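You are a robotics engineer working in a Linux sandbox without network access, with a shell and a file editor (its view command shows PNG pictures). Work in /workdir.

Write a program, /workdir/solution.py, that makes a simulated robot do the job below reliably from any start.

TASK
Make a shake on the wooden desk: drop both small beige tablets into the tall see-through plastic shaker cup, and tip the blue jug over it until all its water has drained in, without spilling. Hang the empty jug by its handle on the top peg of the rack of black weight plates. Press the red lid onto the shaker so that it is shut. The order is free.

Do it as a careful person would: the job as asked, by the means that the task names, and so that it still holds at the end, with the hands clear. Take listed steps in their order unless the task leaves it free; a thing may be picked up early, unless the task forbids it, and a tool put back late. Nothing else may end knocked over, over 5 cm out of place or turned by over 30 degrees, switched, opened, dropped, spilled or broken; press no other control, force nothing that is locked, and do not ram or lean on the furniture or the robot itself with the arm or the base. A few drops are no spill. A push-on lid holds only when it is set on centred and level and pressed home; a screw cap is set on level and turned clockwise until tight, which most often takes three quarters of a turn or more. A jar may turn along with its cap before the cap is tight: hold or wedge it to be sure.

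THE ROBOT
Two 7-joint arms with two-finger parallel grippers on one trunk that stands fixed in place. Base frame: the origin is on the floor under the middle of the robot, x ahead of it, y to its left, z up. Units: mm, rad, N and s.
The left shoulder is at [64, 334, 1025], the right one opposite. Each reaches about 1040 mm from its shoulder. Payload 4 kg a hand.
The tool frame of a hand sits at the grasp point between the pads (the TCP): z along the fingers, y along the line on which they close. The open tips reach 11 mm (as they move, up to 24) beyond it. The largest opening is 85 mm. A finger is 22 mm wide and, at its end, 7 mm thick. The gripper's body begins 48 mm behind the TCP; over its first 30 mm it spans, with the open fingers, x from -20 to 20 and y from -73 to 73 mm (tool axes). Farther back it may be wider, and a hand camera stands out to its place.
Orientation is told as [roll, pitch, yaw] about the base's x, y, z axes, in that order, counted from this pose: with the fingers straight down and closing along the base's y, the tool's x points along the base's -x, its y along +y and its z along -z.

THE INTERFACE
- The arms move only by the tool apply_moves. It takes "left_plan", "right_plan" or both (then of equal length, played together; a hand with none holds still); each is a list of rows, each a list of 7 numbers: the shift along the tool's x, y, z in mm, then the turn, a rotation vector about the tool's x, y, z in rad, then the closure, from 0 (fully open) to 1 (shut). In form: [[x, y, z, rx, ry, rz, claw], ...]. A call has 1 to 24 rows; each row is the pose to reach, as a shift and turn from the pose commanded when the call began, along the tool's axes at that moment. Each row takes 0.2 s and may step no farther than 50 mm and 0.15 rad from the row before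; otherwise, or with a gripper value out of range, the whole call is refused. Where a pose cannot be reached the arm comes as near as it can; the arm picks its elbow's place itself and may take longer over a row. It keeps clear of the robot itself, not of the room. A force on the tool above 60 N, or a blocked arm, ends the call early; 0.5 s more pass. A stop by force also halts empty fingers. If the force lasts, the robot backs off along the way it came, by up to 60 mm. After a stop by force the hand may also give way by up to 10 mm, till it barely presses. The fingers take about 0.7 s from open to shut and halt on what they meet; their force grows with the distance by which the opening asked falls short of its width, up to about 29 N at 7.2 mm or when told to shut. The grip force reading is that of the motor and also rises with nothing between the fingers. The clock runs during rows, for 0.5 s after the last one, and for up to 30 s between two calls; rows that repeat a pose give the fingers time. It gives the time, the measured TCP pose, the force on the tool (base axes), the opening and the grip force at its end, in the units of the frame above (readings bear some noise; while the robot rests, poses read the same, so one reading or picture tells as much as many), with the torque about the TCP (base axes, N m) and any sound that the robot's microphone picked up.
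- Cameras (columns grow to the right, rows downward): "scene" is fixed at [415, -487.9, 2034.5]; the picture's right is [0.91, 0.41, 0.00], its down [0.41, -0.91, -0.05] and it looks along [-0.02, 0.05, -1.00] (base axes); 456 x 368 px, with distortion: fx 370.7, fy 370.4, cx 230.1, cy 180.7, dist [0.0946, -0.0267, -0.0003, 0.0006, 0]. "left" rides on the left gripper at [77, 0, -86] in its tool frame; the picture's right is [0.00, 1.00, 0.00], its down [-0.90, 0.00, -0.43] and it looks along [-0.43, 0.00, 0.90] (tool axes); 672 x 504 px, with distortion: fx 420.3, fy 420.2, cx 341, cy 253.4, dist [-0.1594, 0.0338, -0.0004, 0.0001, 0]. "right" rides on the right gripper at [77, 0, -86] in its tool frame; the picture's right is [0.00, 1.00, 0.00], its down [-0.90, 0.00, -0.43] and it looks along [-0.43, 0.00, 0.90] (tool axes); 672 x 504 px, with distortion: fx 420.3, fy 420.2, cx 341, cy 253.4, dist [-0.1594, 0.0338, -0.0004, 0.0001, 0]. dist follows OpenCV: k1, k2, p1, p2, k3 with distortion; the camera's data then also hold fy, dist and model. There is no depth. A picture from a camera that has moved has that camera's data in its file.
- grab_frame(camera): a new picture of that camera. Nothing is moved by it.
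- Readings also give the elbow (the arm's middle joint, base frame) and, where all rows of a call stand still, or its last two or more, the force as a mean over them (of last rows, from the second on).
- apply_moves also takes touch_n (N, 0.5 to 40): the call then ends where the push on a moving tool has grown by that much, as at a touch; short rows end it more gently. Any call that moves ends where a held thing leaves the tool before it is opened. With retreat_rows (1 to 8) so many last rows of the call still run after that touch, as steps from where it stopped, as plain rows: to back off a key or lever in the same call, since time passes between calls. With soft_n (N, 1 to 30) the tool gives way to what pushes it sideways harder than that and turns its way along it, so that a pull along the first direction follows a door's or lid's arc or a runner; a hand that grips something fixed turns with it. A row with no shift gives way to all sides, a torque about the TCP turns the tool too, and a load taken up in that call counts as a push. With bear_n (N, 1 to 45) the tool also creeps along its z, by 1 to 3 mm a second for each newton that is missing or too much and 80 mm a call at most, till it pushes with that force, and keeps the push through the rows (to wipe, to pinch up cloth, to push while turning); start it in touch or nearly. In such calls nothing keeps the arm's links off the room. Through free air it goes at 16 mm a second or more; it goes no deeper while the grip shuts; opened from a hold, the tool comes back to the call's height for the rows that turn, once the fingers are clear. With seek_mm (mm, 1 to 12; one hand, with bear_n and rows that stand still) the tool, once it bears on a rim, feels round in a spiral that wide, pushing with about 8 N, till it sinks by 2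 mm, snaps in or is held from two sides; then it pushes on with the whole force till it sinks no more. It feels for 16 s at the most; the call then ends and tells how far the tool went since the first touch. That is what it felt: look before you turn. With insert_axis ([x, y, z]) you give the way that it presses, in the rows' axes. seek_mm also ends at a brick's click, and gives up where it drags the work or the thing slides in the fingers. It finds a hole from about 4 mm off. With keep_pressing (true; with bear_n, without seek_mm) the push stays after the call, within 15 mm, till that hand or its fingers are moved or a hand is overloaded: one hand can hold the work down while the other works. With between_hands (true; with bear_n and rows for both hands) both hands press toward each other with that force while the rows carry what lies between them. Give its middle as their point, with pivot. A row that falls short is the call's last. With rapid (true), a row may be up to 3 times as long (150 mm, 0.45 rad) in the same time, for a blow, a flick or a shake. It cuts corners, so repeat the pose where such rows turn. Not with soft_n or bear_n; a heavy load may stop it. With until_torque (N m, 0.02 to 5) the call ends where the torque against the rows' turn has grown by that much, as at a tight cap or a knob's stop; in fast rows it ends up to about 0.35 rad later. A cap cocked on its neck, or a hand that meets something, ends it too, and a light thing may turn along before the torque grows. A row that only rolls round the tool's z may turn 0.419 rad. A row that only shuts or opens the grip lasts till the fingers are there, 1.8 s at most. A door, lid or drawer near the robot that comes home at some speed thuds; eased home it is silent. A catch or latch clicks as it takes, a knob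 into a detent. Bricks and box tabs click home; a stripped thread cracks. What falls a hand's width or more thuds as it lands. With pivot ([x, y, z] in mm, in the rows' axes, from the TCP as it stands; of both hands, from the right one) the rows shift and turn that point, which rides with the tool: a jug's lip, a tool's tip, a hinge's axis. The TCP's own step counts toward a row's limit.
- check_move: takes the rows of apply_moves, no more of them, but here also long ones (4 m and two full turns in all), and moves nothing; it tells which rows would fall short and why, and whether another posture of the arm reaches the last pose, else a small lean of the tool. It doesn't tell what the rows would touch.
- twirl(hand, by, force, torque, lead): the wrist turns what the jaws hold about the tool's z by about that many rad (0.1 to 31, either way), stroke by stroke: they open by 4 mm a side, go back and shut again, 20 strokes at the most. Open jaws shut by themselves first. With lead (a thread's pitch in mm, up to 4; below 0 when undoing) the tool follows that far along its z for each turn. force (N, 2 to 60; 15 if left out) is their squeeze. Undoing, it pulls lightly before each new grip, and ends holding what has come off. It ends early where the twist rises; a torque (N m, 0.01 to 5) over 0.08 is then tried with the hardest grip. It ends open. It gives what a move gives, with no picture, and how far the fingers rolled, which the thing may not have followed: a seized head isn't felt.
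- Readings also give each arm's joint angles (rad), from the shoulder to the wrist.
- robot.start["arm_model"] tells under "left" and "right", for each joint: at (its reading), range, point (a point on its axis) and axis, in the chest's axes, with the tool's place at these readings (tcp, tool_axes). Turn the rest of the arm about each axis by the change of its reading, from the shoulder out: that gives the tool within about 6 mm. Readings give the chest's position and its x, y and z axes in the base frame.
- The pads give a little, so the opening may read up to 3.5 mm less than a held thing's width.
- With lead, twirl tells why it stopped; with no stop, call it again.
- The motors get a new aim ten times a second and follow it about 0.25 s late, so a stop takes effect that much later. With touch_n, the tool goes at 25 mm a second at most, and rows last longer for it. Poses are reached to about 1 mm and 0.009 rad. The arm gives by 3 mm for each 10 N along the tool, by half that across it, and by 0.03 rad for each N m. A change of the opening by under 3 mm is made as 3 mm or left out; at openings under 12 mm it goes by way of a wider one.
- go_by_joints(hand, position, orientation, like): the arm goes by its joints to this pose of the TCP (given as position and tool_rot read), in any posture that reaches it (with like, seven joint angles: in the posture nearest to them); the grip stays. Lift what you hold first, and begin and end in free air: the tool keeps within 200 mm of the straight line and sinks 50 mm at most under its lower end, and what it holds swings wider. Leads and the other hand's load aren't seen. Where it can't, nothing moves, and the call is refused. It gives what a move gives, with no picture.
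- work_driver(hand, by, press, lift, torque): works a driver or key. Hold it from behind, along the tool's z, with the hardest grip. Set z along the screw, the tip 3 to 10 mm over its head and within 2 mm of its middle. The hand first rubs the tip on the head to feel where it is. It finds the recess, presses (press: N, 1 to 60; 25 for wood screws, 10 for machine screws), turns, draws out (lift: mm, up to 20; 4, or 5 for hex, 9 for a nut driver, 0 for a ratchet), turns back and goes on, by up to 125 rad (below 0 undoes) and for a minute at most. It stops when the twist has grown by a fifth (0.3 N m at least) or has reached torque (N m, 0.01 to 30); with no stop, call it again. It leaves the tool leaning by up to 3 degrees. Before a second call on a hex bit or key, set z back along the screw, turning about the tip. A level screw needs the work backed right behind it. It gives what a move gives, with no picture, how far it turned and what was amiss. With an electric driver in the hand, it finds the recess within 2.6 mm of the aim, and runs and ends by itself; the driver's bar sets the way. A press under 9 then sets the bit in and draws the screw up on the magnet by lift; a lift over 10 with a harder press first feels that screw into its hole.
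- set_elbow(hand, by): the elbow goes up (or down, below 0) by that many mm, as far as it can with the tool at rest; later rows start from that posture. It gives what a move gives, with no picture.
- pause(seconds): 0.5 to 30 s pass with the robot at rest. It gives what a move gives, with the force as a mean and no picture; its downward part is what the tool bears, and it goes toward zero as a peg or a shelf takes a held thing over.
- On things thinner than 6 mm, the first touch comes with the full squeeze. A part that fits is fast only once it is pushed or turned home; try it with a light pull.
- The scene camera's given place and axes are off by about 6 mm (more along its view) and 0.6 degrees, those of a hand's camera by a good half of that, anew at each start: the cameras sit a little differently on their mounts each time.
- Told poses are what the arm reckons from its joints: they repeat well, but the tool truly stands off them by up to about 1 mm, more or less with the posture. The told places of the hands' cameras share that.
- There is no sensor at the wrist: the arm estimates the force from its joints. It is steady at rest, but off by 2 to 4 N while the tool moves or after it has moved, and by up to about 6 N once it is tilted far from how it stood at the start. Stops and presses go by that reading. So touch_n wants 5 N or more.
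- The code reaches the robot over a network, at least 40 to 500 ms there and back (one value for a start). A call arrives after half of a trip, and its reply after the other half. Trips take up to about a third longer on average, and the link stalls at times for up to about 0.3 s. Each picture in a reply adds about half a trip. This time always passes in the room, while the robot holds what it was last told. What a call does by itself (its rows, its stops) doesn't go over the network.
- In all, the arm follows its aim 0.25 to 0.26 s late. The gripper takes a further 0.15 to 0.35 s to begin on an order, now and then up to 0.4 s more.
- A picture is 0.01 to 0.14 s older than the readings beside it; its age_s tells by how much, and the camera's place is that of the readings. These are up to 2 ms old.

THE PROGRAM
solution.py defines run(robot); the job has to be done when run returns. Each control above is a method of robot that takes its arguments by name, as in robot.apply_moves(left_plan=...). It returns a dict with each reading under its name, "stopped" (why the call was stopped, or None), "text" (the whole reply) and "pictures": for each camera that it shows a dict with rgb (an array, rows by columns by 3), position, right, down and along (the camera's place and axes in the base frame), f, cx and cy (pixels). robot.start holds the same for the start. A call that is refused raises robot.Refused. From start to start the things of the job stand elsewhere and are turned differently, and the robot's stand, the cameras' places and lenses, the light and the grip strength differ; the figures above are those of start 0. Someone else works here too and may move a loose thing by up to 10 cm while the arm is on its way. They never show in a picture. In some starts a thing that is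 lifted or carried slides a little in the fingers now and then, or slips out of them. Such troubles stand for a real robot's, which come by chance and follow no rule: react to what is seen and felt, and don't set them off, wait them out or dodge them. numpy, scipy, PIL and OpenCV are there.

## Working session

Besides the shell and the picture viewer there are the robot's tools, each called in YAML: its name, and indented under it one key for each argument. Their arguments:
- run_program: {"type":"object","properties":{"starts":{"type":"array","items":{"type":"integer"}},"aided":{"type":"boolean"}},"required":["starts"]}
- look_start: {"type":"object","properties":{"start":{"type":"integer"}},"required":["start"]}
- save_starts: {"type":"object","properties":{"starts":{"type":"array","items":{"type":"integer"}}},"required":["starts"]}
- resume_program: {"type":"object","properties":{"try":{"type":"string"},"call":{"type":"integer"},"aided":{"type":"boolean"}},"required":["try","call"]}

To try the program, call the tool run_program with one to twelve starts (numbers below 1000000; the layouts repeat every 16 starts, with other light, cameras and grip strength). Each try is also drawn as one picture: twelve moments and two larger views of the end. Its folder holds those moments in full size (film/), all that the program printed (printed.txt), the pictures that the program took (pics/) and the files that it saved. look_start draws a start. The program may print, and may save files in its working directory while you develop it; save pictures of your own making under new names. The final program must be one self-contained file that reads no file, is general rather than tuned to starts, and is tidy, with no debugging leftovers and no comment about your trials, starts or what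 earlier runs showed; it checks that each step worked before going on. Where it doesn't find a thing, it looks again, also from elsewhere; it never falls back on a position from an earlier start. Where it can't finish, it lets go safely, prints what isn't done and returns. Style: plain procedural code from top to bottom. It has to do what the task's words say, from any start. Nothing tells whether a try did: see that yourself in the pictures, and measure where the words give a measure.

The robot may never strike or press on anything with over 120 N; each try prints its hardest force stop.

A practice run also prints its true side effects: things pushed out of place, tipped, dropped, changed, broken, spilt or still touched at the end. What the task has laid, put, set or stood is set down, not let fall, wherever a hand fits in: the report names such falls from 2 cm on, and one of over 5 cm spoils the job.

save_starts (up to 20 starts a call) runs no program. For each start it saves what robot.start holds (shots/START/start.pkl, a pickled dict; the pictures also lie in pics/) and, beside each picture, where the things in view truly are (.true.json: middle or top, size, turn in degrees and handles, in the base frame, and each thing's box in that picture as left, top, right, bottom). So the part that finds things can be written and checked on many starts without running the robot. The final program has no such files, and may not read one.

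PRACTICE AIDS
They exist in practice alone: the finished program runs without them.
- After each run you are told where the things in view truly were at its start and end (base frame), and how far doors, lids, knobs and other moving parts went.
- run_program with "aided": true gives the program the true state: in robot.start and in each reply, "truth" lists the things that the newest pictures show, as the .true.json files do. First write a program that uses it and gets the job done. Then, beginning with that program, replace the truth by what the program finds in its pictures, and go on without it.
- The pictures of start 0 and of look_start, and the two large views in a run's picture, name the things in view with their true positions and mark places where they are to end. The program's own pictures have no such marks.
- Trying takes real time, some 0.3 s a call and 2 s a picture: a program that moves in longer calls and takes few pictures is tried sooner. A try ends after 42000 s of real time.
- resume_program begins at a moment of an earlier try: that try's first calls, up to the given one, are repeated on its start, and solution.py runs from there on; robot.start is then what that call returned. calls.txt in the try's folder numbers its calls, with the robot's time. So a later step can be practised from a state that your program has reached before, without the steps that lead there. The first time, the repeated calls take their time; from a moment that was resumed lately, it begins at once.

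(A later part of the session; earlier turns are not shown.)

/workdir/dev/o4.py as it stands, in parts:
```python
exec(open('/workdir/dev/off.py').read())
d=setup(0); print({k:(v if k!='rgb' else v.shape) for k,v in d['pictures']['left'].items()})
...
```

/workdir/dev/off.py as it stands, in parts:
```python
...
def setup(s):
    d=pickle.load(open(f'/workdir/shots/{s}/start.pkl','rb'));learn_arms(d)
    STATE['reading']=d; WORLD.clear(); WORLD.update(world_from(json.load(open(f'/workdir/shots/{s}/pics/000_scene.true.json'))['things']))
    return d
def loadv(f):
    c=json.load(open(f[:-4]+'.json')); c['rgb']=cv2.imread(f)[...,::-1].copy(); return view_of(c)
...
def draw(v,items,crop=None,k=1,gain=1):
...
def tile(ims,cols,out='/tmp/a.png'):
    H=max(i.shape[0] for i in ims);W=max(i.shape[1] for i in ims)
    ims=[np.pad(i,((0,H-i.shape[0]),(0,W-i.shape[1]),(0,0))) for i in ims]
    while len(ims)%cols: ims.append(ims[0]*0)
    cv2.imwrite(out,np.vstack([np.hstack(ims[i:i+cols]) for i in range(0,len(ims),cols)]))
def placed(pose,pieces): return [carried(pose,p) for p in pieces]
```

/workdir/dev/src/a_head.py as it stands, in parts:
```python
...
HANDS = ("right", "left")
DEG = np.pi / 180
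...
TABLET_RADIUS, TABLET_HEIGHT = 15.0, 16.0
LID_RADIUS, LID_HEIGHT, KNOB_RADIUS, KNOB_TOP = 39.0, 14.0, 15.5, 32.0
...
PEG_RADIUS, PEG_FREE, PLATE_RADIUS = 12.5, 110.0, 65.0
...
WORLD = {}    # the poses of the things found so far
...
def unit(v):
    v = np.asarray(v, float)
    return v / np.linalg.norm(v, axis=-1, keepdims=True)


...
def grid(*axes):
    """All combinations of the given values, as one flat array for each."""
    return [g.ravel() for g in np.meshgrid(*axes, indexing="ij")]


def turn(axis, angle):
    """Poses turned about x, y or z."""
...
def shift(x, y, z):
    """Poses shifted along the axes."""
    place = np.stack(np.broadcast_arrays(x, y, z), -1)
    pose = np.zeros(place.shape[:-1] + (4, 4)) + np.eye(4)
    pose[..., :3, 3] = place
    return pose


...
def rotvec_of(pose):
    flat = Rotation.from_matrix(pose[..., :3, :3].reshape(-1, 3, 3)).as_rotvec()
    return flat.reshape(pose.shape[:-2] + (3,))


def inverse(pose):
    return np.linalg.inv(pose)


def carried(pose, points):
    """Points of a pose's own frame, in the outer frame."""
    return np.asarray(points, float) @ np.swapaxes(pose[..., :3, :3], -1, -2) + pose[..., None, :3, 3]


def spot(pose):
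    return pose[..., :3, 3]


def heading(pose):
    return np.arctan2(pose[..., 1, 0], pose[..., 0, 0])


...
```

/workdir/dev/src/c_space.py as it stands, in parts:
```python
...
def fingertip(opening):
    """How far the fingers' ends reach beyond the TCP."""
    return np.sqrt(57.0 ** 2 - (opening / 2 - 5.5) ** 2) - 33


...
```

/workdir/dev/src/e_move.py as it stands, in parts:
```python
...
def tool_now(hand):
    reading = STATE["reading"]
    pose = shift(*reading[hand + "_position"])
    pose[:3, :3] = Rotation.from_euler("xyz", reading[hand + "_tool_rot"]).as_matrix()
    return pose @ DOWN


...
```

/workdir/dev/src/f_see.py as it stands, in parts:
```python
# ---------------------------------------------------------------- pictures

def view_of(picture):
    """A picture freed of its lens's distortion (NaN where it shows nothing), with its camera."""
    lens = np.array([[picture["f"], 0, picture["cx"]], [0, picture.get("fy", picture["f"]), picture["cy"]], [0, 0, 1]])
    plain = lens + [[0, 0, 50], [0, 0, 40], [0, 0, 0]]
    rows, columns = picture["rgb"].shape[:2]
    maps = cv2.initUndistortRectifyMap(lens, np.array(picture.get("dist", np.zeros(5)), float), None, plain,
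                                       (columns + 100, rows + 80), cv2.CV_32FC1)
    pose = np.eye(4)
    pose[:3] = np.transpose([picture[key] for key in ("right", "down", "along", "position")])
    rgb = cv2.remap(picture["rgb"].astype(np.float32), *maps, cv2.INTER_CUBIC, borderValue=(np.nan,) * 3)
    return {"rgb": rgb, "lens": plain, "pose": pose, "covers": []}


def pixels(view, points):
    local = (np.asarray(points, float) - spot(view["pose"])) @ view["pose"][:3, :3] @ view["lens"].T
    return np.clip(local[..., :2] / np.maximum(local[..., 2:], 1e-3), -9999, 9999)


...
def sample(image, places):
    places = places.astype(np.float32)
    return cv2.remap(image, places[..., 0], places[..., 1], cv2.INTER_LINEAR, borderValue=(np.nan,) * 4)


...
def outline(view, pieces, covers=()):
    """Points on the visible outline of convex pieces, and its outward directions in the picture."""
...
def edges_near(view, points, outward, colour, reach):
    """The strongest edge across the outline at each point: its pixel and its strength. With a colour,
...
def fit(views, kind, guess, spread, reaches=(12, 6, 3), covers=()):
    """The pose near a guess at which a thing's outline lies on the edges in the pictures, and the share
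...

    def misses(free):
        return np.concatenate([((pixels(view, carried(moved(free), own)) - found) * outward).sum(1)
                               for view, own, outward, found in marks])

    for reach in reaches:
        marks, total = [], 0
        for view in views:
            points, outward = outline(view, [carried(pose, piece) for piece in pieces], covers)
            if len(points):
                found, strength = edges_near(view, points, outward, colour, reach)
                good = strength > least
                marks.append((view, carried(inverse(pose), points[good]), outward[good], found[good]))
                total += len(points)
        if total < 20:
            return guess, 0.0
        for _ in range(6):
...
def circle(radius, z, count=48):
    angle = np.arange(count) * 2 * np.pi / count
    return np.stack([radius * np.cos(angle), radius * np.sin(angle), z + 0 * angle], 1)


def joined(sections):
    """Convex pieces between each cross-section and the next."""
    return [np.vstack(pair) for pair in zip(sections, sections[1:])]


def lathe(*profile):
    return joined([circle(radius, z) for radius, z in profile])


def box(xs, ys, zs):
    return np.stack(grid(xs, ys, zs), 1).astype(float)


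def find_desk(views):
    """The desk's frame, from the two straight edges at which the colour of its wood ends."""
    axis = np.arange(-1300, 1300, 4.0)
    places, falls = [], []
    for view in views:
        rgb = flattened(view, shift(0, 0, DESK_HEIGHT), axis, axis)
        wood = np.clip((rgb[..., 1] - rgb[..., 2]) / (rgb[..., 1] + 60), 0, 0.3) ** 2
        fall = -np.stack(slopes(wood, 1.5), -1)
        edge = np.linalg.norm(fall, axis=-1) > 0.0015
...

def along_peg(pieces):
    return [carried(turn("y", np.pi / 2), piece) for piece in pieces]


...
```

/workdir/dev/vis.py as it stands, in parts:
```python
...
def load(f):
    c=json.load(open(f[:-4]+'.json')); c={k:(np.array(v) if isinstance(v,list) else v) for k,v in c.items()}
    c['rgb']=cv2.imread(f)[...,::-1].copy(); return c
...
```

View /tmp/a.png

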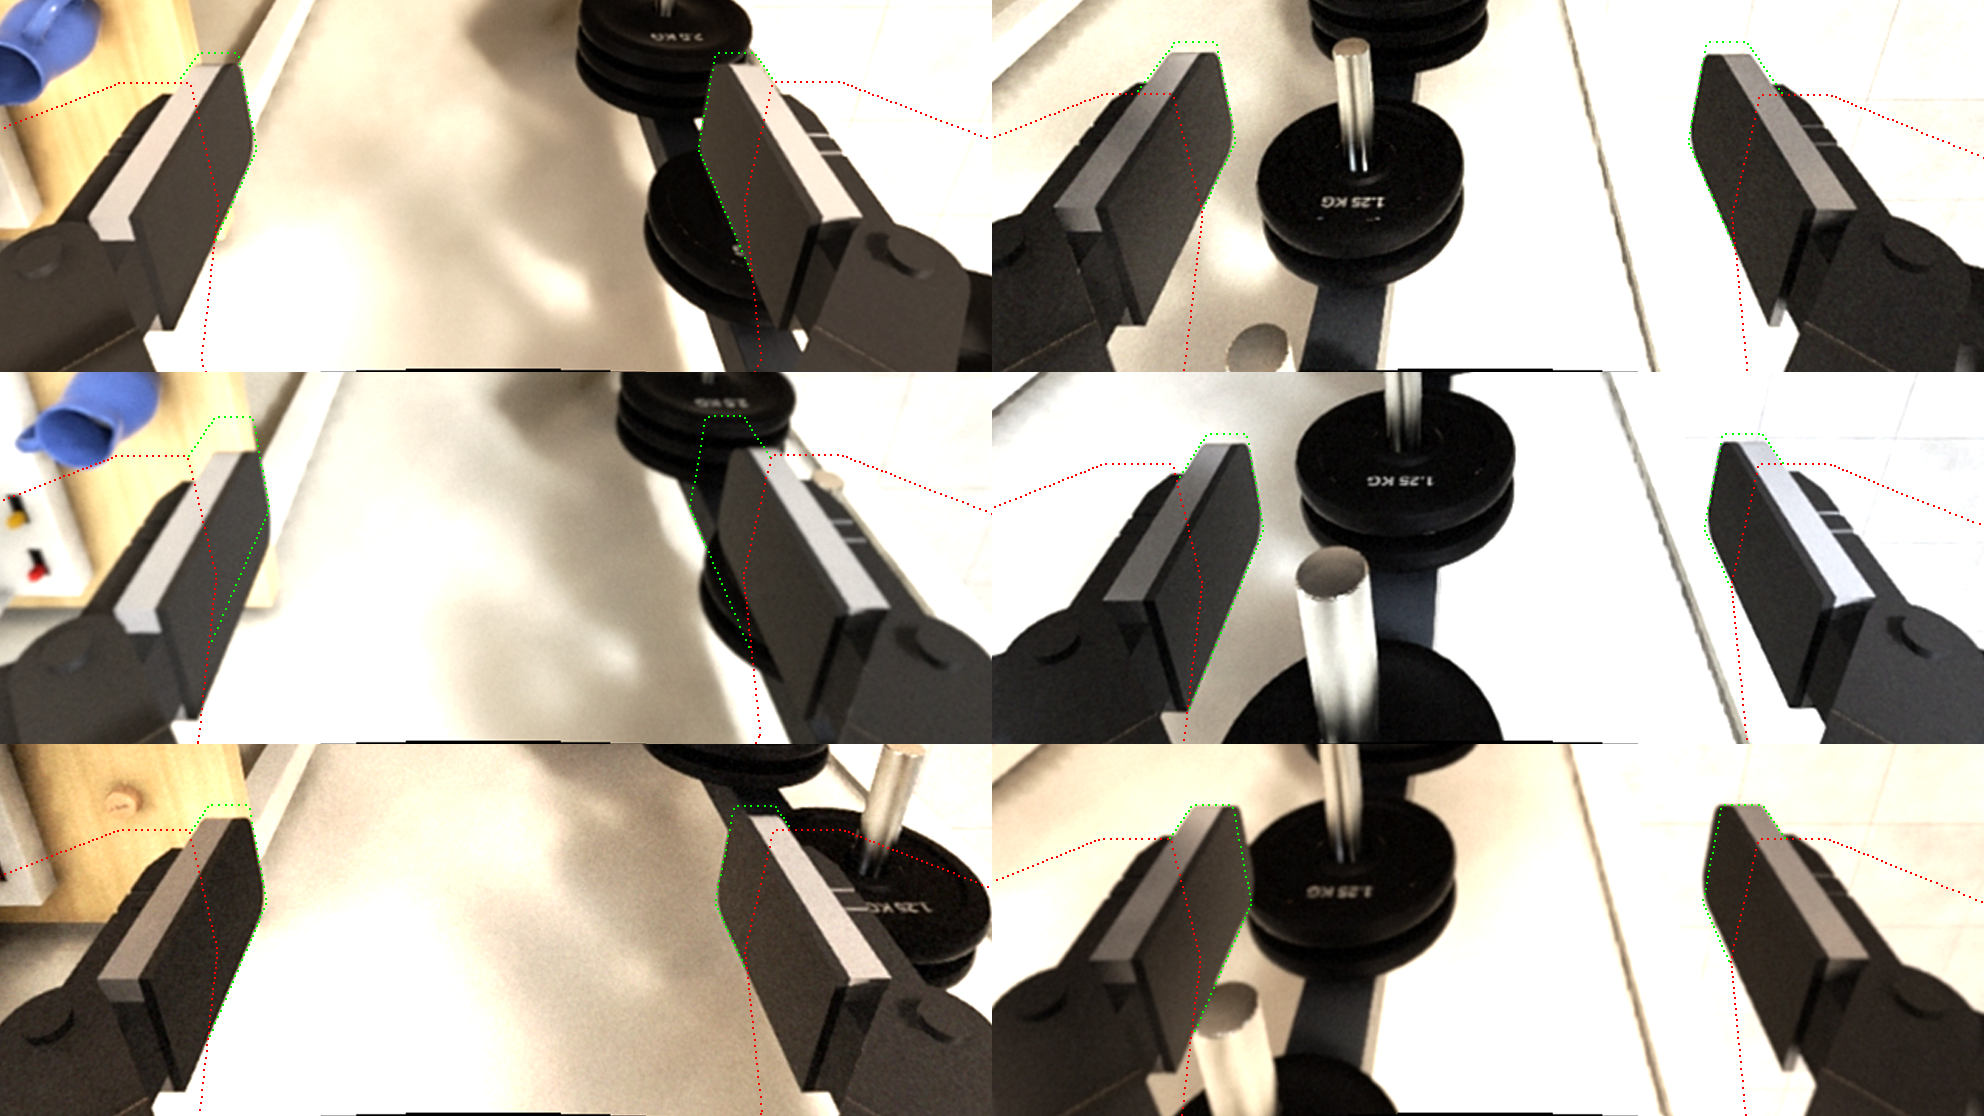

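```bash
cd /workdir; cat > /tmp/y.py <<'EOF'
exec(open('/workdir/dev/off.py').read())
import re
for f in sorted(glob.glob('runs/006_start3/pics/*right.json'))[:3]: print({k:v for k,v in json.load(open(f)).items() if k in('position','along','right')})
print(open('runs/006_start3/calls.txt').read()[:1500])
def fingers_shape(o,tip,r,w,t):
    y=o/2; a=np.linspace(0,np.pi/2,6)
    prof=[(s*(w-r+r*np.cos(b)),tip-r+r*np.sin(b)) for s in (-1,1) for b in a]+[(-w,tip-37),(w,tip-37)]
    pads=[np.array([(x,s*yy,z) for x,z in prof for yy in (y,y+t)]) for s in (-1,1)]
    cov=[box((-9,14),(s*(y+6),s*(y+20)),(tip-9,tip-50)) for s in (-1,1)]+[box((-20,20),(s*(y-8),s*(y+20)),(tip-43,tip-50)) for s in (-1,1)]
    return pads,cov
LOOKS={}
V=[]
for s in range(16):
  for h in HANDS:
    d=setup(s); V.append((view_of(d['pictures'][h]),tool_now(h)))
def coarse(v,T,pads,cov):
    pts,out=outline(v,placed(T,pads),placed(T,cov))
    sh=np.stack(grid(*[np.arange(-7,7.1,1)]*3),1)
    uv=pixels(v,pts+(sh@T[:3,:3].T)[:,None]); g=np.log(v['rgb'].mean(-1)+15)
    sc=np.nansum(np.clip(sample(g,uv+2*out)-sample(g,uv-2*out),-.4,.4),1)
    return T@shift(*sh[np.argmax(sc)])
pads,cov=fingers_shape(85,11,2.5,11,7)
G=[coarse(v,T,pads,cov) for v,T in V]
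def ev(p,show=False):
    pads,cov=fingers_shape(85,*p); LOOKS['pads']=(pads,(-.33,-.33,-.33),8);E=[];S=[];ims=[]
    for (v,T),g in zip(V,G):
        P,share=fit([v],'pads',g,(3,3,3,0,0,0),(5,3,2),placed(g,cov)); E.append(spot(inverse(T)@P))
        pts,out=outline(v,placed(P,pads),placed(P,cov)); f,st=edges_near(v,pts,out,(-.33,-.33,-.33),3)
        m=((f-pixels(v,pts))*out).sum(1)[st>8]; S.append(np.mean(np.minimum(m**2,2)))
        if show and len(ims)<6: ims.append(draw(v,[(pts,(0,255,0))],crop=(80,320,720,560),k=1.55,gain=1.8))
        if show: print(E[-1],round(share,2),round(S[-1],2),end=' | ')
    if show: tile(ims,2)
    print(p,np.mean(S).round(3),np.mean(E,0),np.std(E,0))
for p in [(11,1.5,11,7),(11,2.5,11,7),(11,3.5,11,7),(11,2.5,10.5,7),(11,2.5,10,7),(11,2.5,11,6.3),(10,2.5,11,7),(11,1.5,10,7)]: ev(p)
ev((11,2.5,11,6.5),True)
EOF
python3 /tmp/y.py
```

```text
{'position': [276.1, -413.7, 1289.2], 'right': [0.0009, 1.0, 0.0], 'along': [0.4309, -0.0004, -0.9024]}
{'position': [457.6, -615.8, 1038.4], 'right': [-0.9821, -0.1884, -0.0], 'along': [0.0629, -0.328, -0.9426]}
{'position': [469.3, -674.6, 978.2], 'right': [-0.9822, -0.1881, -0.0002], 'along': [0.063, -0.3282, -0.9425]}
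1 4.3 s go_by_joints
2 8.7 s go_by_joints
3 12.5 s go_by_joints
4 15.6 s go_by_joints
5 16.0 s grab_frame
6 19.4 s apply_moves
7 19.8 s grab_frame
8 22.4 s apply_moves
9 22.9 s grab_frame
10 26.6 s apply_moves
11 27.1 s grab_frame
12 31.6 s apply_moves
13 35.9 s apply_moves
14 36.3 s grab_frame
15 36.9 s grab_frame
16 39.9 s apply_moves
17 40.3 s grab_frame
18 43.6 s apply_moves
19 44.0 s grab_frame
20 47.1 s apply_moves
21 47.5 s grab_frame
22 50.6 s apply_moves
23 51.1 s grab_frame
24 54.6 s apply_moves
25 55.0 s grab_frame
26 59.0 s apply_moves
27 59.5 s grab_frame
28 63.7 s apply_moves
29 64.1 s grab_frame
30 68.4 s apply_moves
31 68.9 s grab_frame
32 73.0 s pause
33 73.4 s grab_frame
34 74.0 s grab_frame
35 79.3 s apply_moves
36 79.7 s grab_frame
37 85.5 s go_by_joints
38 89.0 s go_by_joints
39 92.9 s go_by_joints
40 94.8 s go_by_joints
41 95.2 s grab_frame
42 95.8 s grab_frame
43 99.3 s apply_moves
44 99.8 s grab_frame
45 102.2 s apply_moves
46 102.6 s grab_frame
47 104.5 s apply_moves
48 104.9 s grab_frame
49 108.4 s apply_moves
50 108.8 s grab_frame
51 115.0 s pause
52 115.4 s grab_frame
53 116.0 s grab_frame

(11, 1.5, 11, 7) 0.397 [-0.31  0.59 -0.54] [3.07 2.12 3.3 ]
(11, 2.5, 11, 7) 0.394 [-0.31  0.58 -0.47] [3.04 2.14 3.39]
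(11, 3.5, 11, 7) 0.369 [-0.25  0.58 -0.15] [3.05 2.13 3.32]
(11, 2.5, 10.5, 7) 0.233 [-0.66  0.61 -0.18] [2.99 2.11 3.26]
(11, 2.5, 10, 7) 0.361 [-1.04  0.62  0.06] [2.94 2.07 3.2 ]
(11, 2.5, 11, 6.3) 0.28 [-0.19  0.59 -0.4 ] [3.03 2.11 3.38]
(10, 2.5, 11, 7) 0.42 [-0.22  0.61 -0.19] [3.02 2.14 3.28]
(11, 1.5, 10, 7) 0.368 [-1.07  0.63  0.03] [2.91 2.09 3.18]
[-4.92 -3.05  4.47] 0.47 0.29 | [ 4.19 -1.09 -2.42] 0.71 0.33 | [-7.2   0.89  2.66] 0.39 0.32 | [-0.6   3.4  -0.03] 0.73 0.3 | [-0.39  1.82 -2.45] 0.67 0.15 | [ 1.62  2.37 -0.93] 0.52 0.3 | [ 0.72  0.79 -6.92] 0.67 0.17 | [-4.92  1.81  0.79] 0.71 0.45 | [-1.37 -0.51 -2.34] 0.64 0.33 | [ 2.56  3.76 -1.66] 0.53 0.32 | [ 3.91 -1.1  -7.7 ] 0.72 0.45 | [-0.2   5.32  5.  ] 0.71 0.16 | [-3.99 -1.09  0.64] 0.62 0.31 | [-2.28  3.31  2.98] 0.69 0.2 | [ 2.94  2.8  -2.45] 0.65 0.33 | [ 3.48 -2.86 -1.22] 0.68 0.27 | [-0.94  1.86  2.23] 0.67 0.34 | [ 1.53 -2.07 -4.77] 0.7 0.22 | [-4.09  0.7   1.74] 0.64 0.16 | [ 1.96 -0.21 -2.5 ] 0.65 0.29 | [-5.29 -0.15  2.27] 0.44 0.59 | [-0.09  3.02  5.03] 0.72 0.2 | [ 4.47  1.52 -1.22] 0.66 0.51 | [ 0.84 -1.63  0.15] 0.65 0.3 | [-1.5  -1.14 -3.79] 0.57 0.36 | [ 3.98 -0.43 -4.57] 0.59 0.29 | [-0.08  2.02 -4.04] 0.58 0.47 | [-3.87  2.53  2.96] 0.58 0.18 | [ 1.14 -2.27 -2.19] 0.52 0.31 | [-0.34 -0.02  5.94] 0.73 0.17 | [-0.58 -2.56  1.42] 0.62 0.21 | [ 1.76  1.25 -4.18] 0.62 0.29 | (11, 2.5, 11, 6.5) 0.3 [-0.24  0.59 -0.53] [3.04 2.12 3.43]
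```

View /tmp/a.png

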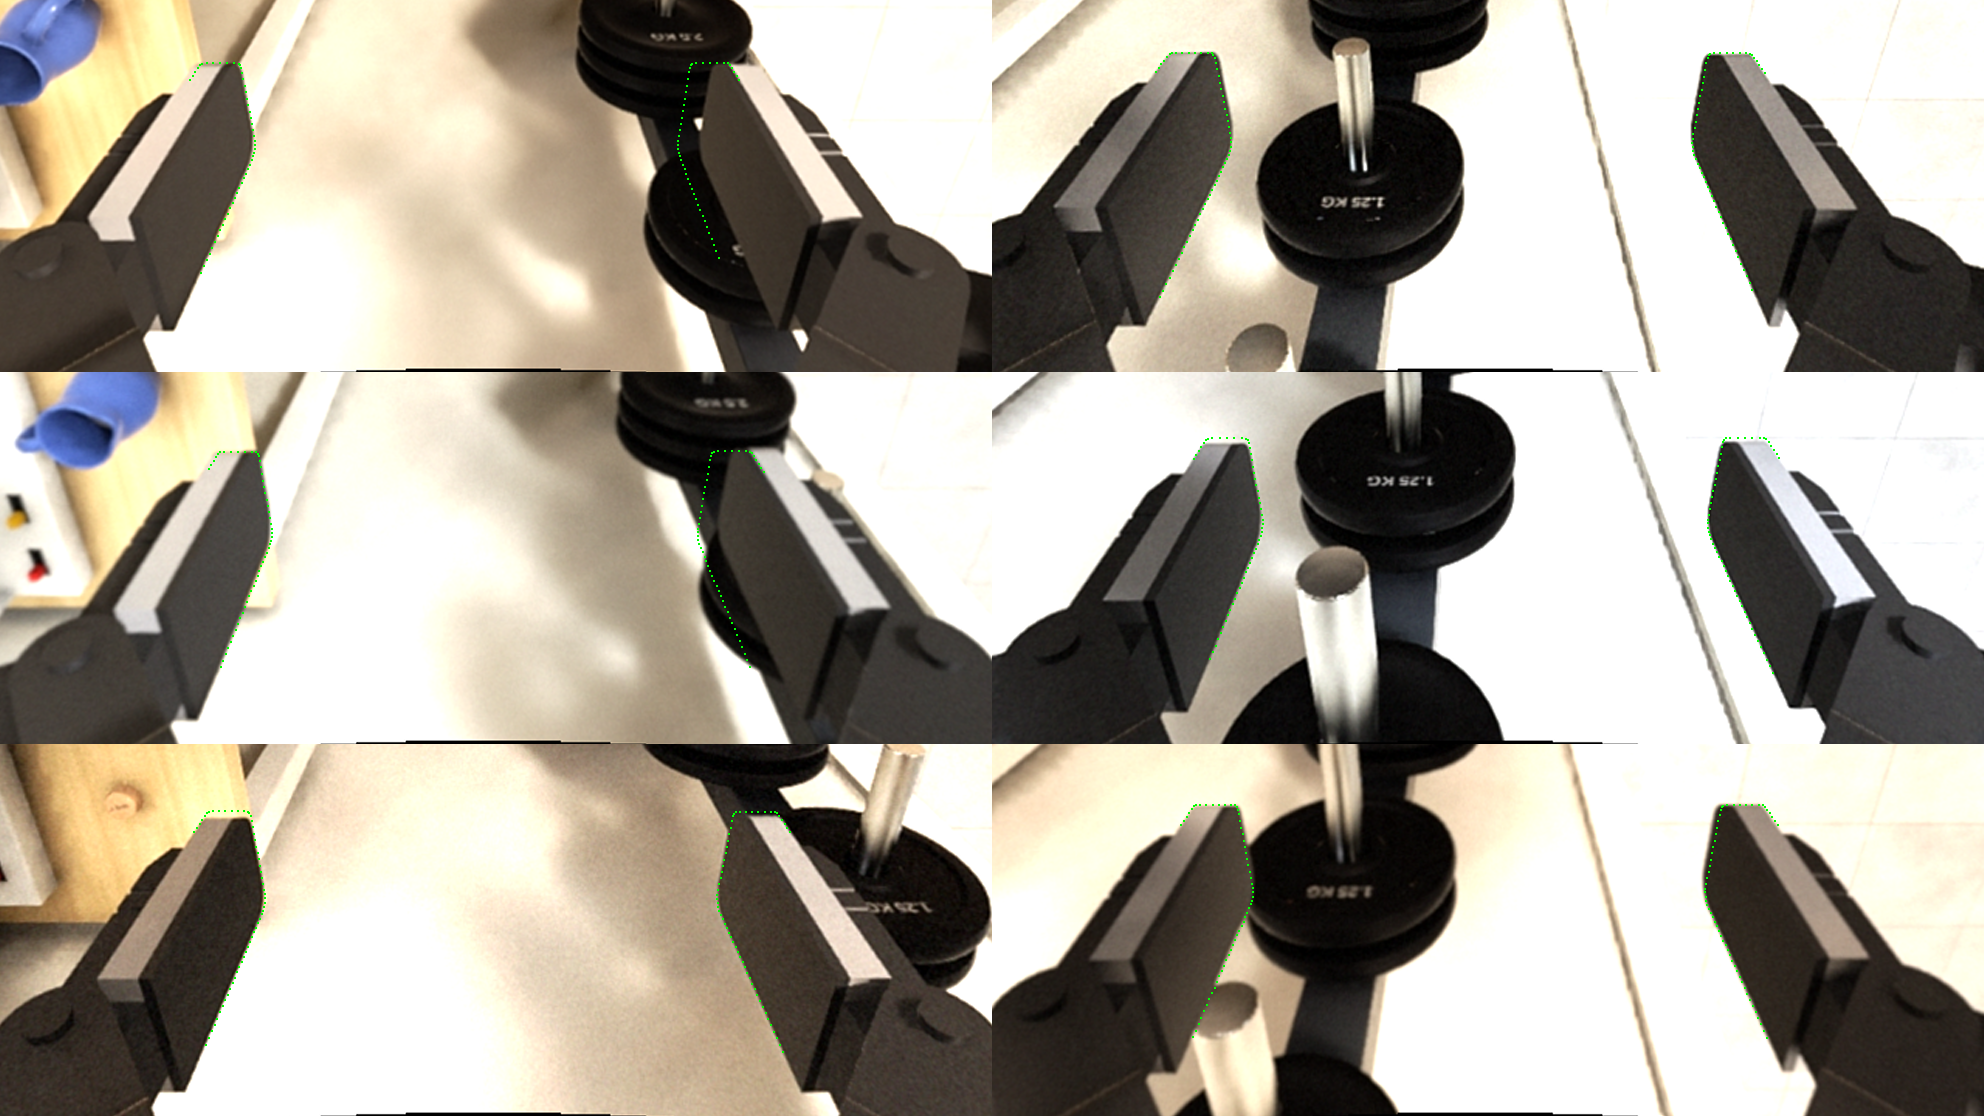

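```bash
cd /workdir; python3 - <<'EOF'
s=open('/tmp/y.py').read()
s=s[:s.index('for p in [(11,1.5')].replace("print(open('runs/006_start3/calls.txt').read()[:1500])","")
s+='''
keep=[1,3,4,6,7,8,10,11,12,13,14,15,16,17,18,19,21,22,23,29,30,31]
V=[V[i] for i in keep];G=[G[i] for i in keep]
for r in (1.5,2.5,3.5):
  for w in (10.3,10.6,10.9):
    for t in (6,6.5): ev((11,r,w,t))
ev((11,2.5,10.5,6.5),True)
'''
open('/tmp/y.py','w').write(s)
EOF
python3 /tmp/y.py | tail -20 | cut -c1-900
```

```text
{'position': [469.3, -674.6, 978.2], 'right': [-0.9822, -0.1881, -0.0002], 'along': [0.063, -0.3282, -0.9425]}
(11, 1.5, 10.3, 6) 0.319 [-0.41  0.66 -0.17] [2.6  2.12 3.35]
(11, 1.5, 10.3, 6.5) 0.354 [-0.41  0.66 -0.16] [2.6  2.12 3.38]
(11, 1.5, 10.6, 6) 0.417 [-0.1   0.66 -0.52] [2.59 2.12 3.42]
(11, 1.5, 10.6, 6.5) 0.475 [-0.1   0.66 -0.62] [2.59 2.12 3.49]
(11, 1.5, 10.9, 6) 0.381 [ 0.21  0.65 -0.43] [2.6  2.12 3.47]
(11, 1.5, 10.9, 6.5) 0.291 [ 0.21  0.65 -0.49] [2.59 2.12 3.54]
(11, 2.5, 10.3, 6) 0.207 [-0.36  0.66  0.1 ] [2.59 2.11 3.32]
(11, 2.5, 10.3, 6.5) 0.244 [-0.36  0.66  0.1 ] [2.59 2.11 3.31]
(11, 2.5, 10.6, 6) 0.282 [-0.11  0.66 -0.19] [2.6  2.12 3.33]
(11, 2.5, 10.6, 6.5) 0.327 [-0.11  0.66 -0.22] [2.6  2.12 3.33]
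(11, 2.5, 10.9, 6) 0.404 [ 0.2   0.66 -0.52] [2.59 2.12 3.45]
(11, 2.5, 10.9, 6.5) 0.321 [ 0.2   0.66 -0.57] [2.6  2.12 3.56]
(11, 3.5, 10.3, 6) 0.239 [-0.35  0.66  0.22] [2.59 2.11 3.36]
(11, 3.5, 10.3, 6.5) 0.291 [-0.34  0.66  0.21] [2.6  2.11 3.32]
(11, 3.5, 10.6, 6) 0.153 [-0.08  0.66  0.07] [2.6  2.11 3.31]
(11, 3.5, 10.6, 6.5) 0.2 [-0.07  0.65  0.06] [2.61 2.11 3.32]
(11, 3.5, 10.9, 6) 0.326 [ 0.19  0.65 -0.16] [2.6  2.12 3.35]
(11, 3.5, 10.9, 6.5) 0.264 [ 0.18  0.65 -0.2 ] [2.6  2.12 3.38]
[ 3.76 -1.08 -0.94] 0.81 0.26 | [-1.06  3.4  -0.07] 0.82 0.43 | [-0.91  1.84 -2.85] 0.7 0.28 | [ 0.21  0.8  -7.03] 0.8 0.26 | [-5.34  1.82  2.09] 0.81 0.24 | [-1.84 -0.52 -0.93] 0.71 0.26 | [ 3.48 -1.1  -6.4 ] 0.7 0.34 | [-0.7   5.31  4.89] 0.78 0.2 | [-4.4  -1.08  1.81] 0.68 0.46 | [-2.78  3.29  2.72] 0.75 0.24 | [ 2.44  2.81 -0.92] 0.82 0.23 | [ 3.   -2.86 -1.29] 0.73 0.27 | [-1.36  1.87  2.39] 0.63 0.44 | [ 1.04 -2.08 -4.93] 0.76 0.29 | [-4.59  0.72  1.3 ] 0.73 0.23 | [ 1.48 -0.21 -1.21] 0.73 0.34 | [-0.61  3.02  4.95] 0.71 0.23 | [ 4.08  1.48 -0.92] 0.73 0.42 | [ 0.34 -1.63  0.05] 0.77 0.32 | [-0.89 -0.03  5.75] 0.77 0.14 | [-1.06 -2.54  1.44] 0.74 0.2 | [ 1.3   1.26 -2.82] 0.77 0.3 | (11, 2.5, 10.5, 6.5) 0.291 [-0.2   0.66 -0.13] [2.6  2.12 3.32]
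```

```bash
cd /workdir; python3 - <<'EOF'
p='dev/src/f_see.py'
s=open(p).read()
a=s.index('def along_peg'); 
s=s[:a]
b=s.index('def find_desk')
head,desk=s[:b],s[b:]
head+='''def on_peg(radius, near, far, z=0.0):
    """A disc round one of the rack's pegs."""
    return [carried(shift(0, 0, z) @ turn("y", np.pi / 2), piece) for piece in lathe((radius, near), (radius, far))]


def jug_pieces():
    body = lathe((24, 0), (27.5, 3), (31.3, 11), (34, 20), (37, 30), (37.7, 38), (37, 46), (33.5, 60), (31, 70), (30, 78),
                 (30, 84), (30.6, 92), (31.6, 98.5), (31, 100))
    spout = joined([circle(radius, z, 24) - [reach - radius, 0, 0]
                    for radius, reach, z in ((20, 30.5, 82), (12, 34, 92), (7, 38, 98.5), (6.5, 37.5, 100))])
    path = np.array(HANDLE, float)
    normal = unit(np.gradient(path, axis=0))[:, ::-1] * [1, -1]
    hoop = circle(1, 0, 12)
    return body + spout + joined([np.stack([x + HT * nx * hoop[:, 0], HW * hoop[:, 1], z + HT * nz * hoop[:, 0]], 1)
                                  for (x, z), (nx, nz) in zip(path, normal)])


HANDLE = [(29, 85), (40, 88), (52, 87), (63, 82), (70, 73), (71.5, 63), (68, 52), (60, 42), (49, 34), (35, 29)]
HT, HW = 4, 5


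def pad_pieces(opening):
    corner = circle(3.6, 0, 24)[:7, :2] + [7.05, fingertip(opening) - 3.6]
    face = np.vstack([corner, [10.65, fingertip(opening) - 37]])
    return [np.array([(i * x, side * (opening / 2 + y), z) for x, z in face for i in (-1, 1) for y in (0, 6)])
            for side in (-1, 1)]


def link_pieces(opening):
    """What carries the pads."""
    y, tip = opening / 2, fingertip(opening)
    knuckle = box((-20, 20), (y - 3, y + 28), [tip - 44])
    pieces = [np.vstack([box((-9, 12), (y + 5, y + 16), [tip - 10]), box((-9, 14), (y + 5, y + 24), [tip - 44])]),
              np.vstack([knuckle, box((-20, 20), (15, 75), [-62])])]
    return [piece * [1, side, 1] for piece in pieces for side in (-1, 1)]


PLATES = on_peg(PLATE_RADIUS, PEG_FREE, 124, -2.5) + on_peg(PLATE_RADIUS, 136, 150, -2.5)
PEG = on_peg(PEG_RADIUS, 0, PEG_FREE)
POST = [box((150, 200), (-25, 25), (-1100, 130))]
LOWER_RACK = (on_peg(80, 98, 150, -222) + on_peg(100, 64, 150, -480) + on_peg(115, 52, 150, -760)
              + [box((-30, 260), (-200, 200), (-1119, -1100))])
DARK, BLUE, RED = (-0.33, -0.33, -0.33), (-1, 0, 1), (1, -1, 0)
# For each kind: its convex pieces, the colour that marks it, and the least step that counts as an edge.
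LOOKS = {
    "pads": (pad_pieces(85), DARK, 8),
    "jug": (jug_pieces(), BLUE, 10),
    "lid": (lathe((LID_RADIUS, 0), (LID_RADIUS, 12), (LID_RADIUS - 2, LID_HEIGHT))
            + lathe((KNOB_RADIUS, LID_HEIGHT), (KNOB_RADIUS, KNOB_TOP)), RED, 15),
    "tablet": (lathe((TABLET_RADIUS, 0), (TABLET_RADIUS, TABLET_HEIGHT)), None, 8),
    "plates": (PLATES + POST, DARK, 6),
    "peg": (PEG, None, 10),
}


# ---------------------------------------------------------------- finding things

def camera_offset(views):
    """How far a hand's camera sits from its told place, in the tool's axes: the open pads show it."""
    views = [dict(view, pose=inverse(view["tool"]) @ view["told"], covers=[]) for view in views]
    trials = np.stack(grid(*[np.arange(-10, 10.1)] * 3), 1)
    scores = np.zeros(len(trials))
    for view in views:
        points, outward = outline(view, LOOKS["pads"][0], link_pieces(85))
        places, light = pixels(view, points + trials[:, None]), np.log(view["rgb"].mean(-1) + 25)
        scores += np.nansum(np.clip(sample(light, places + 2 * outward) - sample(light, places - 2 * outward), -0.4, 0.4), 1)
    guess = shift(*trials[np.argmax(scores)])
    pose, share = fit(views, "pads", guess, (3, 3, 3, 0, 0, 0), (5, 3, 2), placed(guess, link_pieces(85)))
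    return -spot(pose), share


'''
s=head.replace('def lathe(*profile):','def placed(pose, pieces):\n    return [carried(pose, piece) for piece in pieces]\n\n\ndef lathe(*profile):')+desk
s=s.replace('[carried(pose, piece) for piece in pieces], covers)','placed(pose, pieces), covers)')
open(p,'w').write(s)
EOF
cat >> dev/off.py <<'EOF'
MOUNT={}
for _h in HANDS:
    _d=setup(0); MOUNT[_h]=inverse(tool_now(_h))@view_of(_d['pictures'][_h])['pose']
def runviews(run,h,opens=None,cal=None):
    V={}
    for f in sorted(glob.glob(f'/workdir/runs/{run}/pics/*_{h}.png')):
        v=loadv(f); v['told']=v['pose']; v['tool']=v['pose']@inverse(MOUNT[h]); V[int(f.split('/')[-1].split('_')[0])]=v
    off,share=camera_offset([V[k] for k in (cal or V)]); print('offset',off,share)
    for k,v in V.items():
        v['pose']=v['tool']@shift(*off)@inverse(v['tool'])@v['told']
        o=(opens or {}).get(k,85); v['covers']=placed(v['tool'],pad_pieces(o)+link_pieces(o))
    return V
EOF
cat > /tmp/y.py <<'EOF'
exec(open('/workdir/dev/off.py').read())
setup(8); V=runviews('003_start8','right')
ks=[4,6,13,15,17,20,22,24]
vs=[V[k] for k in ks]
J,sh=fit(vs,'jug',WORLD['jug'],(5,5,2,0,0,5)); print(spot(inverse(WORLD['jug'])@J),heading(inverse(WORLD['jug'])@J)/DEG,sh)
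ims=[]
for v in vs:
    c=pixels(v,carried(J,[(15,0,50)]))[0]; dist=np.linalg.norm(spot(v['pose'])-spot(J)-[0,0,50]); r=420*80/dist
    P,s1=fit([v],'jug',J,(5,5,0,0,0,5)); print(round(dist),spot(inverse(J)@P),heading(inverse(J)@P)/DEG,s1)
    ims.append(draw(v,[(outline(v,placed(J,LOOKS['jug'][0]))[0],(0,255,0))],crop=(c[0]-r,c[1]-r,c[0]+r,c[1]+r),k=245/r,gain=1.3))
tile(ims,4)
EOF
python3 /tmp/y.py
```

```text
offset [ 1.38 -1.48 -2.74] 0.6414141414141414
[0.16 0.84 1.06] -0.8636788925021006 0.4389763779527559
446 [1.29 0.79 0.  ] 1.3777466144274937 0.6972477064220184
434 [0.99 0.82 0.  ] 1.0376959861818142 0.638095238095238
263 [-0.51  0.05  0.  ] 0.12533355126824477 0.4362934362934363
233 [-0.21  0.66  0.  ] -1.026314093054242 0.45964912280701753
233 [-0.19 -2.8   0.  ] 2.8771582331704457 0.421875
273 [ 0.36 -1.6   0.  ] 1.3434941614100155 0.5903614457831325
294 [-0.83 -0.87  0.  ] 3.8076896460118843 0.7377049180327869
432 [ 0.39 -1.45  0.  ] -0.234662259526464 0.5962732919254659
```

View /tmp/a.png

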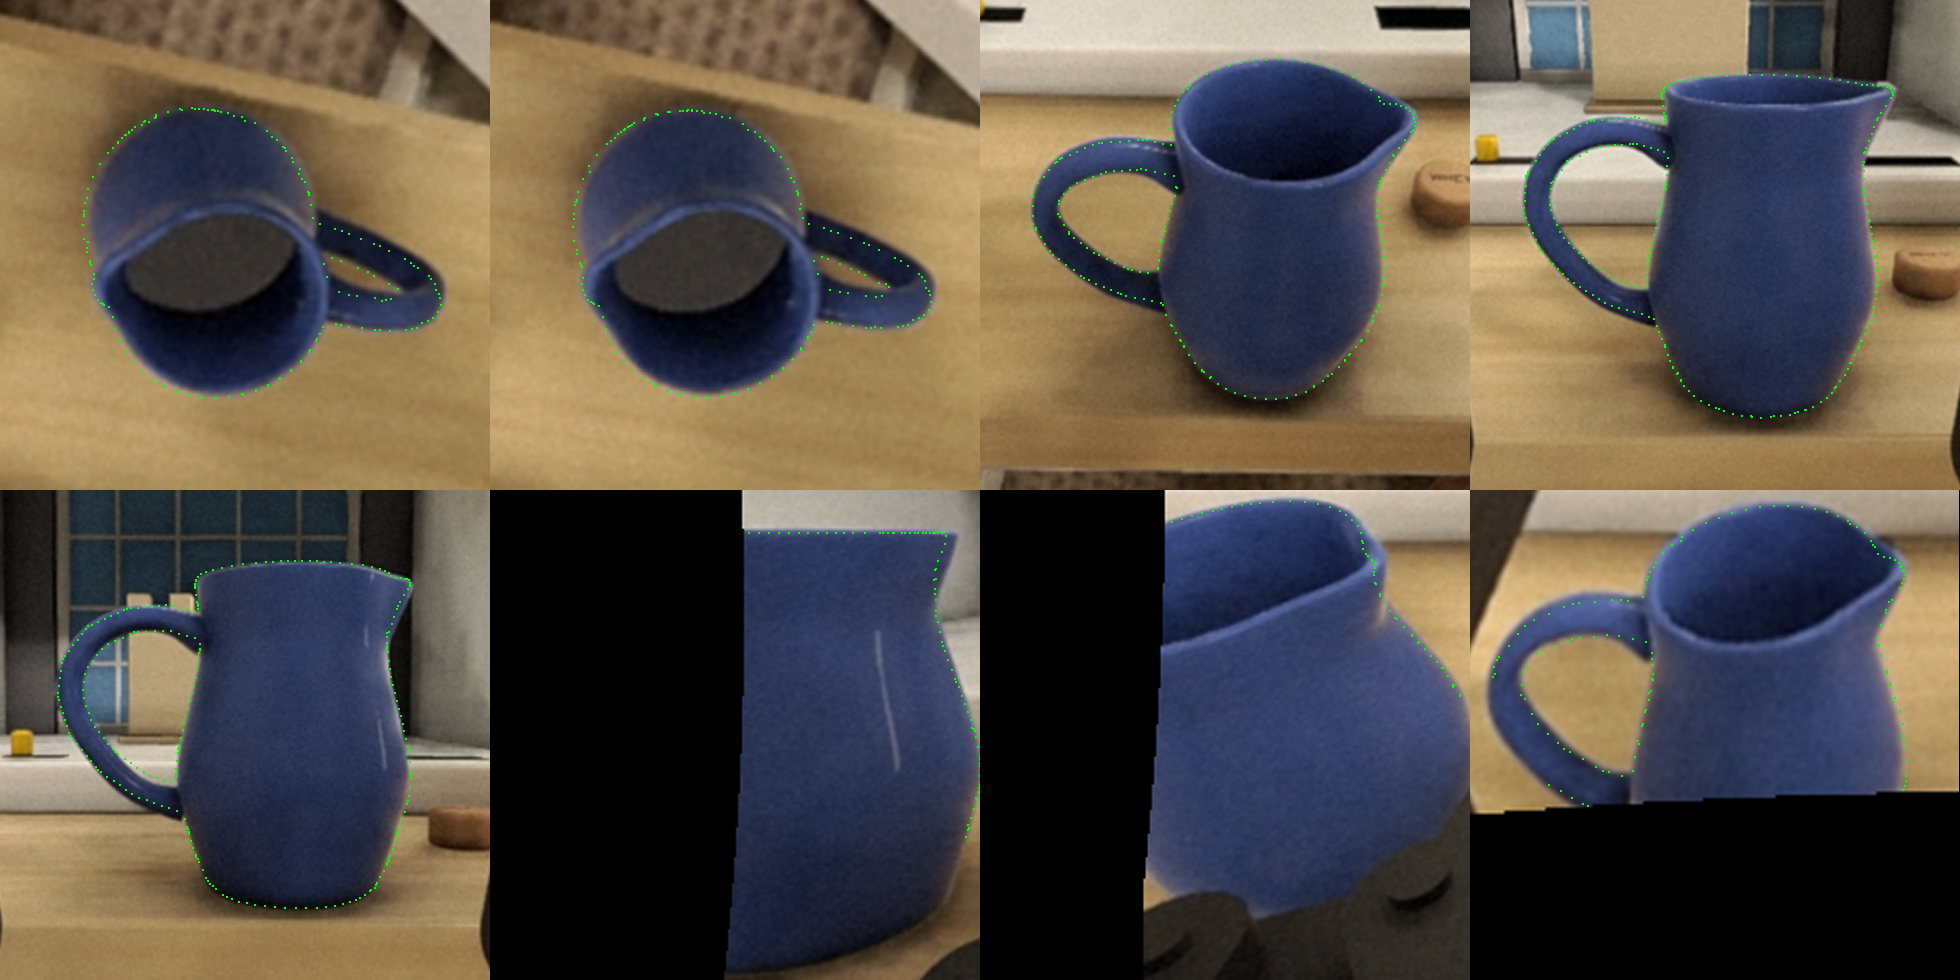

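```bash
cd /workdir; cat > /tmp/y.py <<'EOF'
exec(open('/workdir/dev/off.py').read())
from scipy.spatial import cKDTree
setup(8); V=runviews('003_start8','right'); J8=WORLD['jug']
setup(3); W=runviews('006_start3','right',{12:63.9,14:63.9,18:63.9,21:63.9},[0,7,9]); J3=WORLD['jug']
Z=[0,3,11,20,30,38,46,60,70,78,85,92,98.5,100]
p0=np.array([24,27.5,31.3,34,37,37.7,37,33.5,31,30,30,30.6,31.6,31]+[0.5,2,4,7,22]+[29,85,40,88,52,87,63,82,70,73,71.5,63,68,52,60,42,49,33,35,27]+[4,5.5,100.])
def shape(p):
    R=p[:14];S=[0]*9+[p[14],p[15],p[16],p[17],p[17]]
    ang=np.arange(60)*2*np.pi/60
    rings=[]
    for r,z,s in zip(R,Z,S):
        c=circle(1,0,60)*(r+s*np.exp(-((ang-np.pi)/(p[18]*DEG))**2))[:,None]; c[:,2]=z+(p[-1]-100)*(z>95); rings.append(c)
    path=p[19:39].reshape(-1,2); normal=unit(np.gradient(path,axis=0))[:,::-1]*[1,-1]; hoop=circle(1,0,16)
    return joined(rings)+joined([np.stack([x+p[39]*nx*hoop[:,0],p[40]*hoop[:,1],z+p[39]*nz*hoop[:,0]],1) for (x,z),(nx,nz) in zip(path,normal)])
data=[(V[k],J8) for k in (4,13,15,17,20,22,24)]+[(W[k],J3) for k in (7,9,12)]
p=p0.copy(); poses=[j for v,j in data]
for it in range(4):
    LOOKS['jug']=(shape(p),(-1,-.2,.8),10); marks=[]
    for i,(v,j) in enumerate(data):
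        poses[i],sh=fit([v],'jug',j,(1,1,.7,.3,.3,1.5),(8,5,3)); print(round(sh,2),end=' ')
        pts,out=outline(v,placed(poses[i],shape(p))); f,st=edges_near(v,pts,out,(-1,-.2,.8),6 if it<2 else 3); marks.append(f[st>10])
    def res(q):
        r=[];S=shape(q)
        for (v,j),P,f in zip(data,poses,marks):
            pts,out=outline(v,placed(P,S)); uv=pixels(v,pts); i=cKDTree(uv).query(f)[1]; r.append(((f-uv[i])*out[i]).sum(1))
        return np.concatenate(r)
    r=res(p); Jm=np.stack([(res(p+e*.4)-res(p-e*.4))/.8 for e in np.eye(len(p))],1); w=1/(1+r**2)
    A=(Jm.T*w)@Jm+3*np.eye(len(p)); p=p-np.linalg.solve(A,(Jm.T*w)@r+3*(p-p0)); print(np.median(abs(r)))
print(p[:14],p[14:19],p[19:39],p[39:])
ims=[]
for (v,j),P in list(zip(data,poses)):
    print(spot(inverse(j)@P),rotvec_of(inverse(j)@P)/DEG)
    c=pixels(v,carried(P,[(15,0,60)]))[0]; dist=np.linalg.norm(spot(v['pose'])-spot(P)-[0,0,50]); r=420*80/dist
    ims.append(draw(v,[(outline(v,placed(P,shape(p)))[0],(0,255,0))],crop=(c[0]-r,c[1]-r,c[0]+r,c[1]+r),k=245/r,gain=1.3))
tile([ims[i] for i in (0,1,2,3,6,7,8,9)],4)
EOF
time python3 /tmp/y.py
```

```text
offset [ 1.38 -1.48 -2.74] 0.6414141414141414
offset [-0.1  -0.82  6.52] 0.8434343434343434
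0.76 0.52 0.53 0.59 0.61 0.8 0.72 0.71 0.79 0.62 0.5528898108750531
0.79 0.64 0.75 0.73 0.73 0.78 0.8 0.73 0.92 0.82 0.39067490398883964
0.85 0.71 0.77 0.76 0.76 0.88 0.84 0.78 0.89 0.83 0.3109910488128539
0.87 0.69 0.81 0.76 0.92 0.86 0.88 0.87 0.84 0.83 0.3113719473843164
[24.73 27.64 30.48 33.44 36.31 37.13 36.42 33.05 30.87 29.35 29.99 31.15 31.28 31.08] [ 0.45  2.39  4.5   7.54 19.6 ] [29.02 84.96 40.07 87.79 52.07 88.14 63.49 82.61 69.99 73.13 71.74 63.39 67.5  52.61 59.89 41.92 49.51 32.58 34.82 26.51] [  4.08   6.4  100.16]
[ 1.49  1.11 -0.29] [-0.15  0.05 -0.17]
[ 0.08 -0.45 -0.14] [ 0.03 -0.08 -0.34]
[ 0.12 -0.43  0.18] [ 0.01 -0.1  -0.27]
[ 0.24 -0.86  0.07] [ 0.07 -0.05 -0.13]
[-0.1  -0.18  0.84] [-0.02 -0.06  0.15]
[-0.23 -0.65  0.39] [ 0.    0.01 -0.13]
[ 0.78 -0.52  0.48] [ 0.06 -0.04 -0.77]
[ 0.12  0.08 -0.32] [-0.03  0.09  0.31]
[ 0.01  0.29 -0.12] [-0.02  0.01  0.27]
[ 0.01  0.2  -0.07] [-0.02  0.    0.18]
real	0m12.549s
user	0m13.054s
sys	0m0.284s
```

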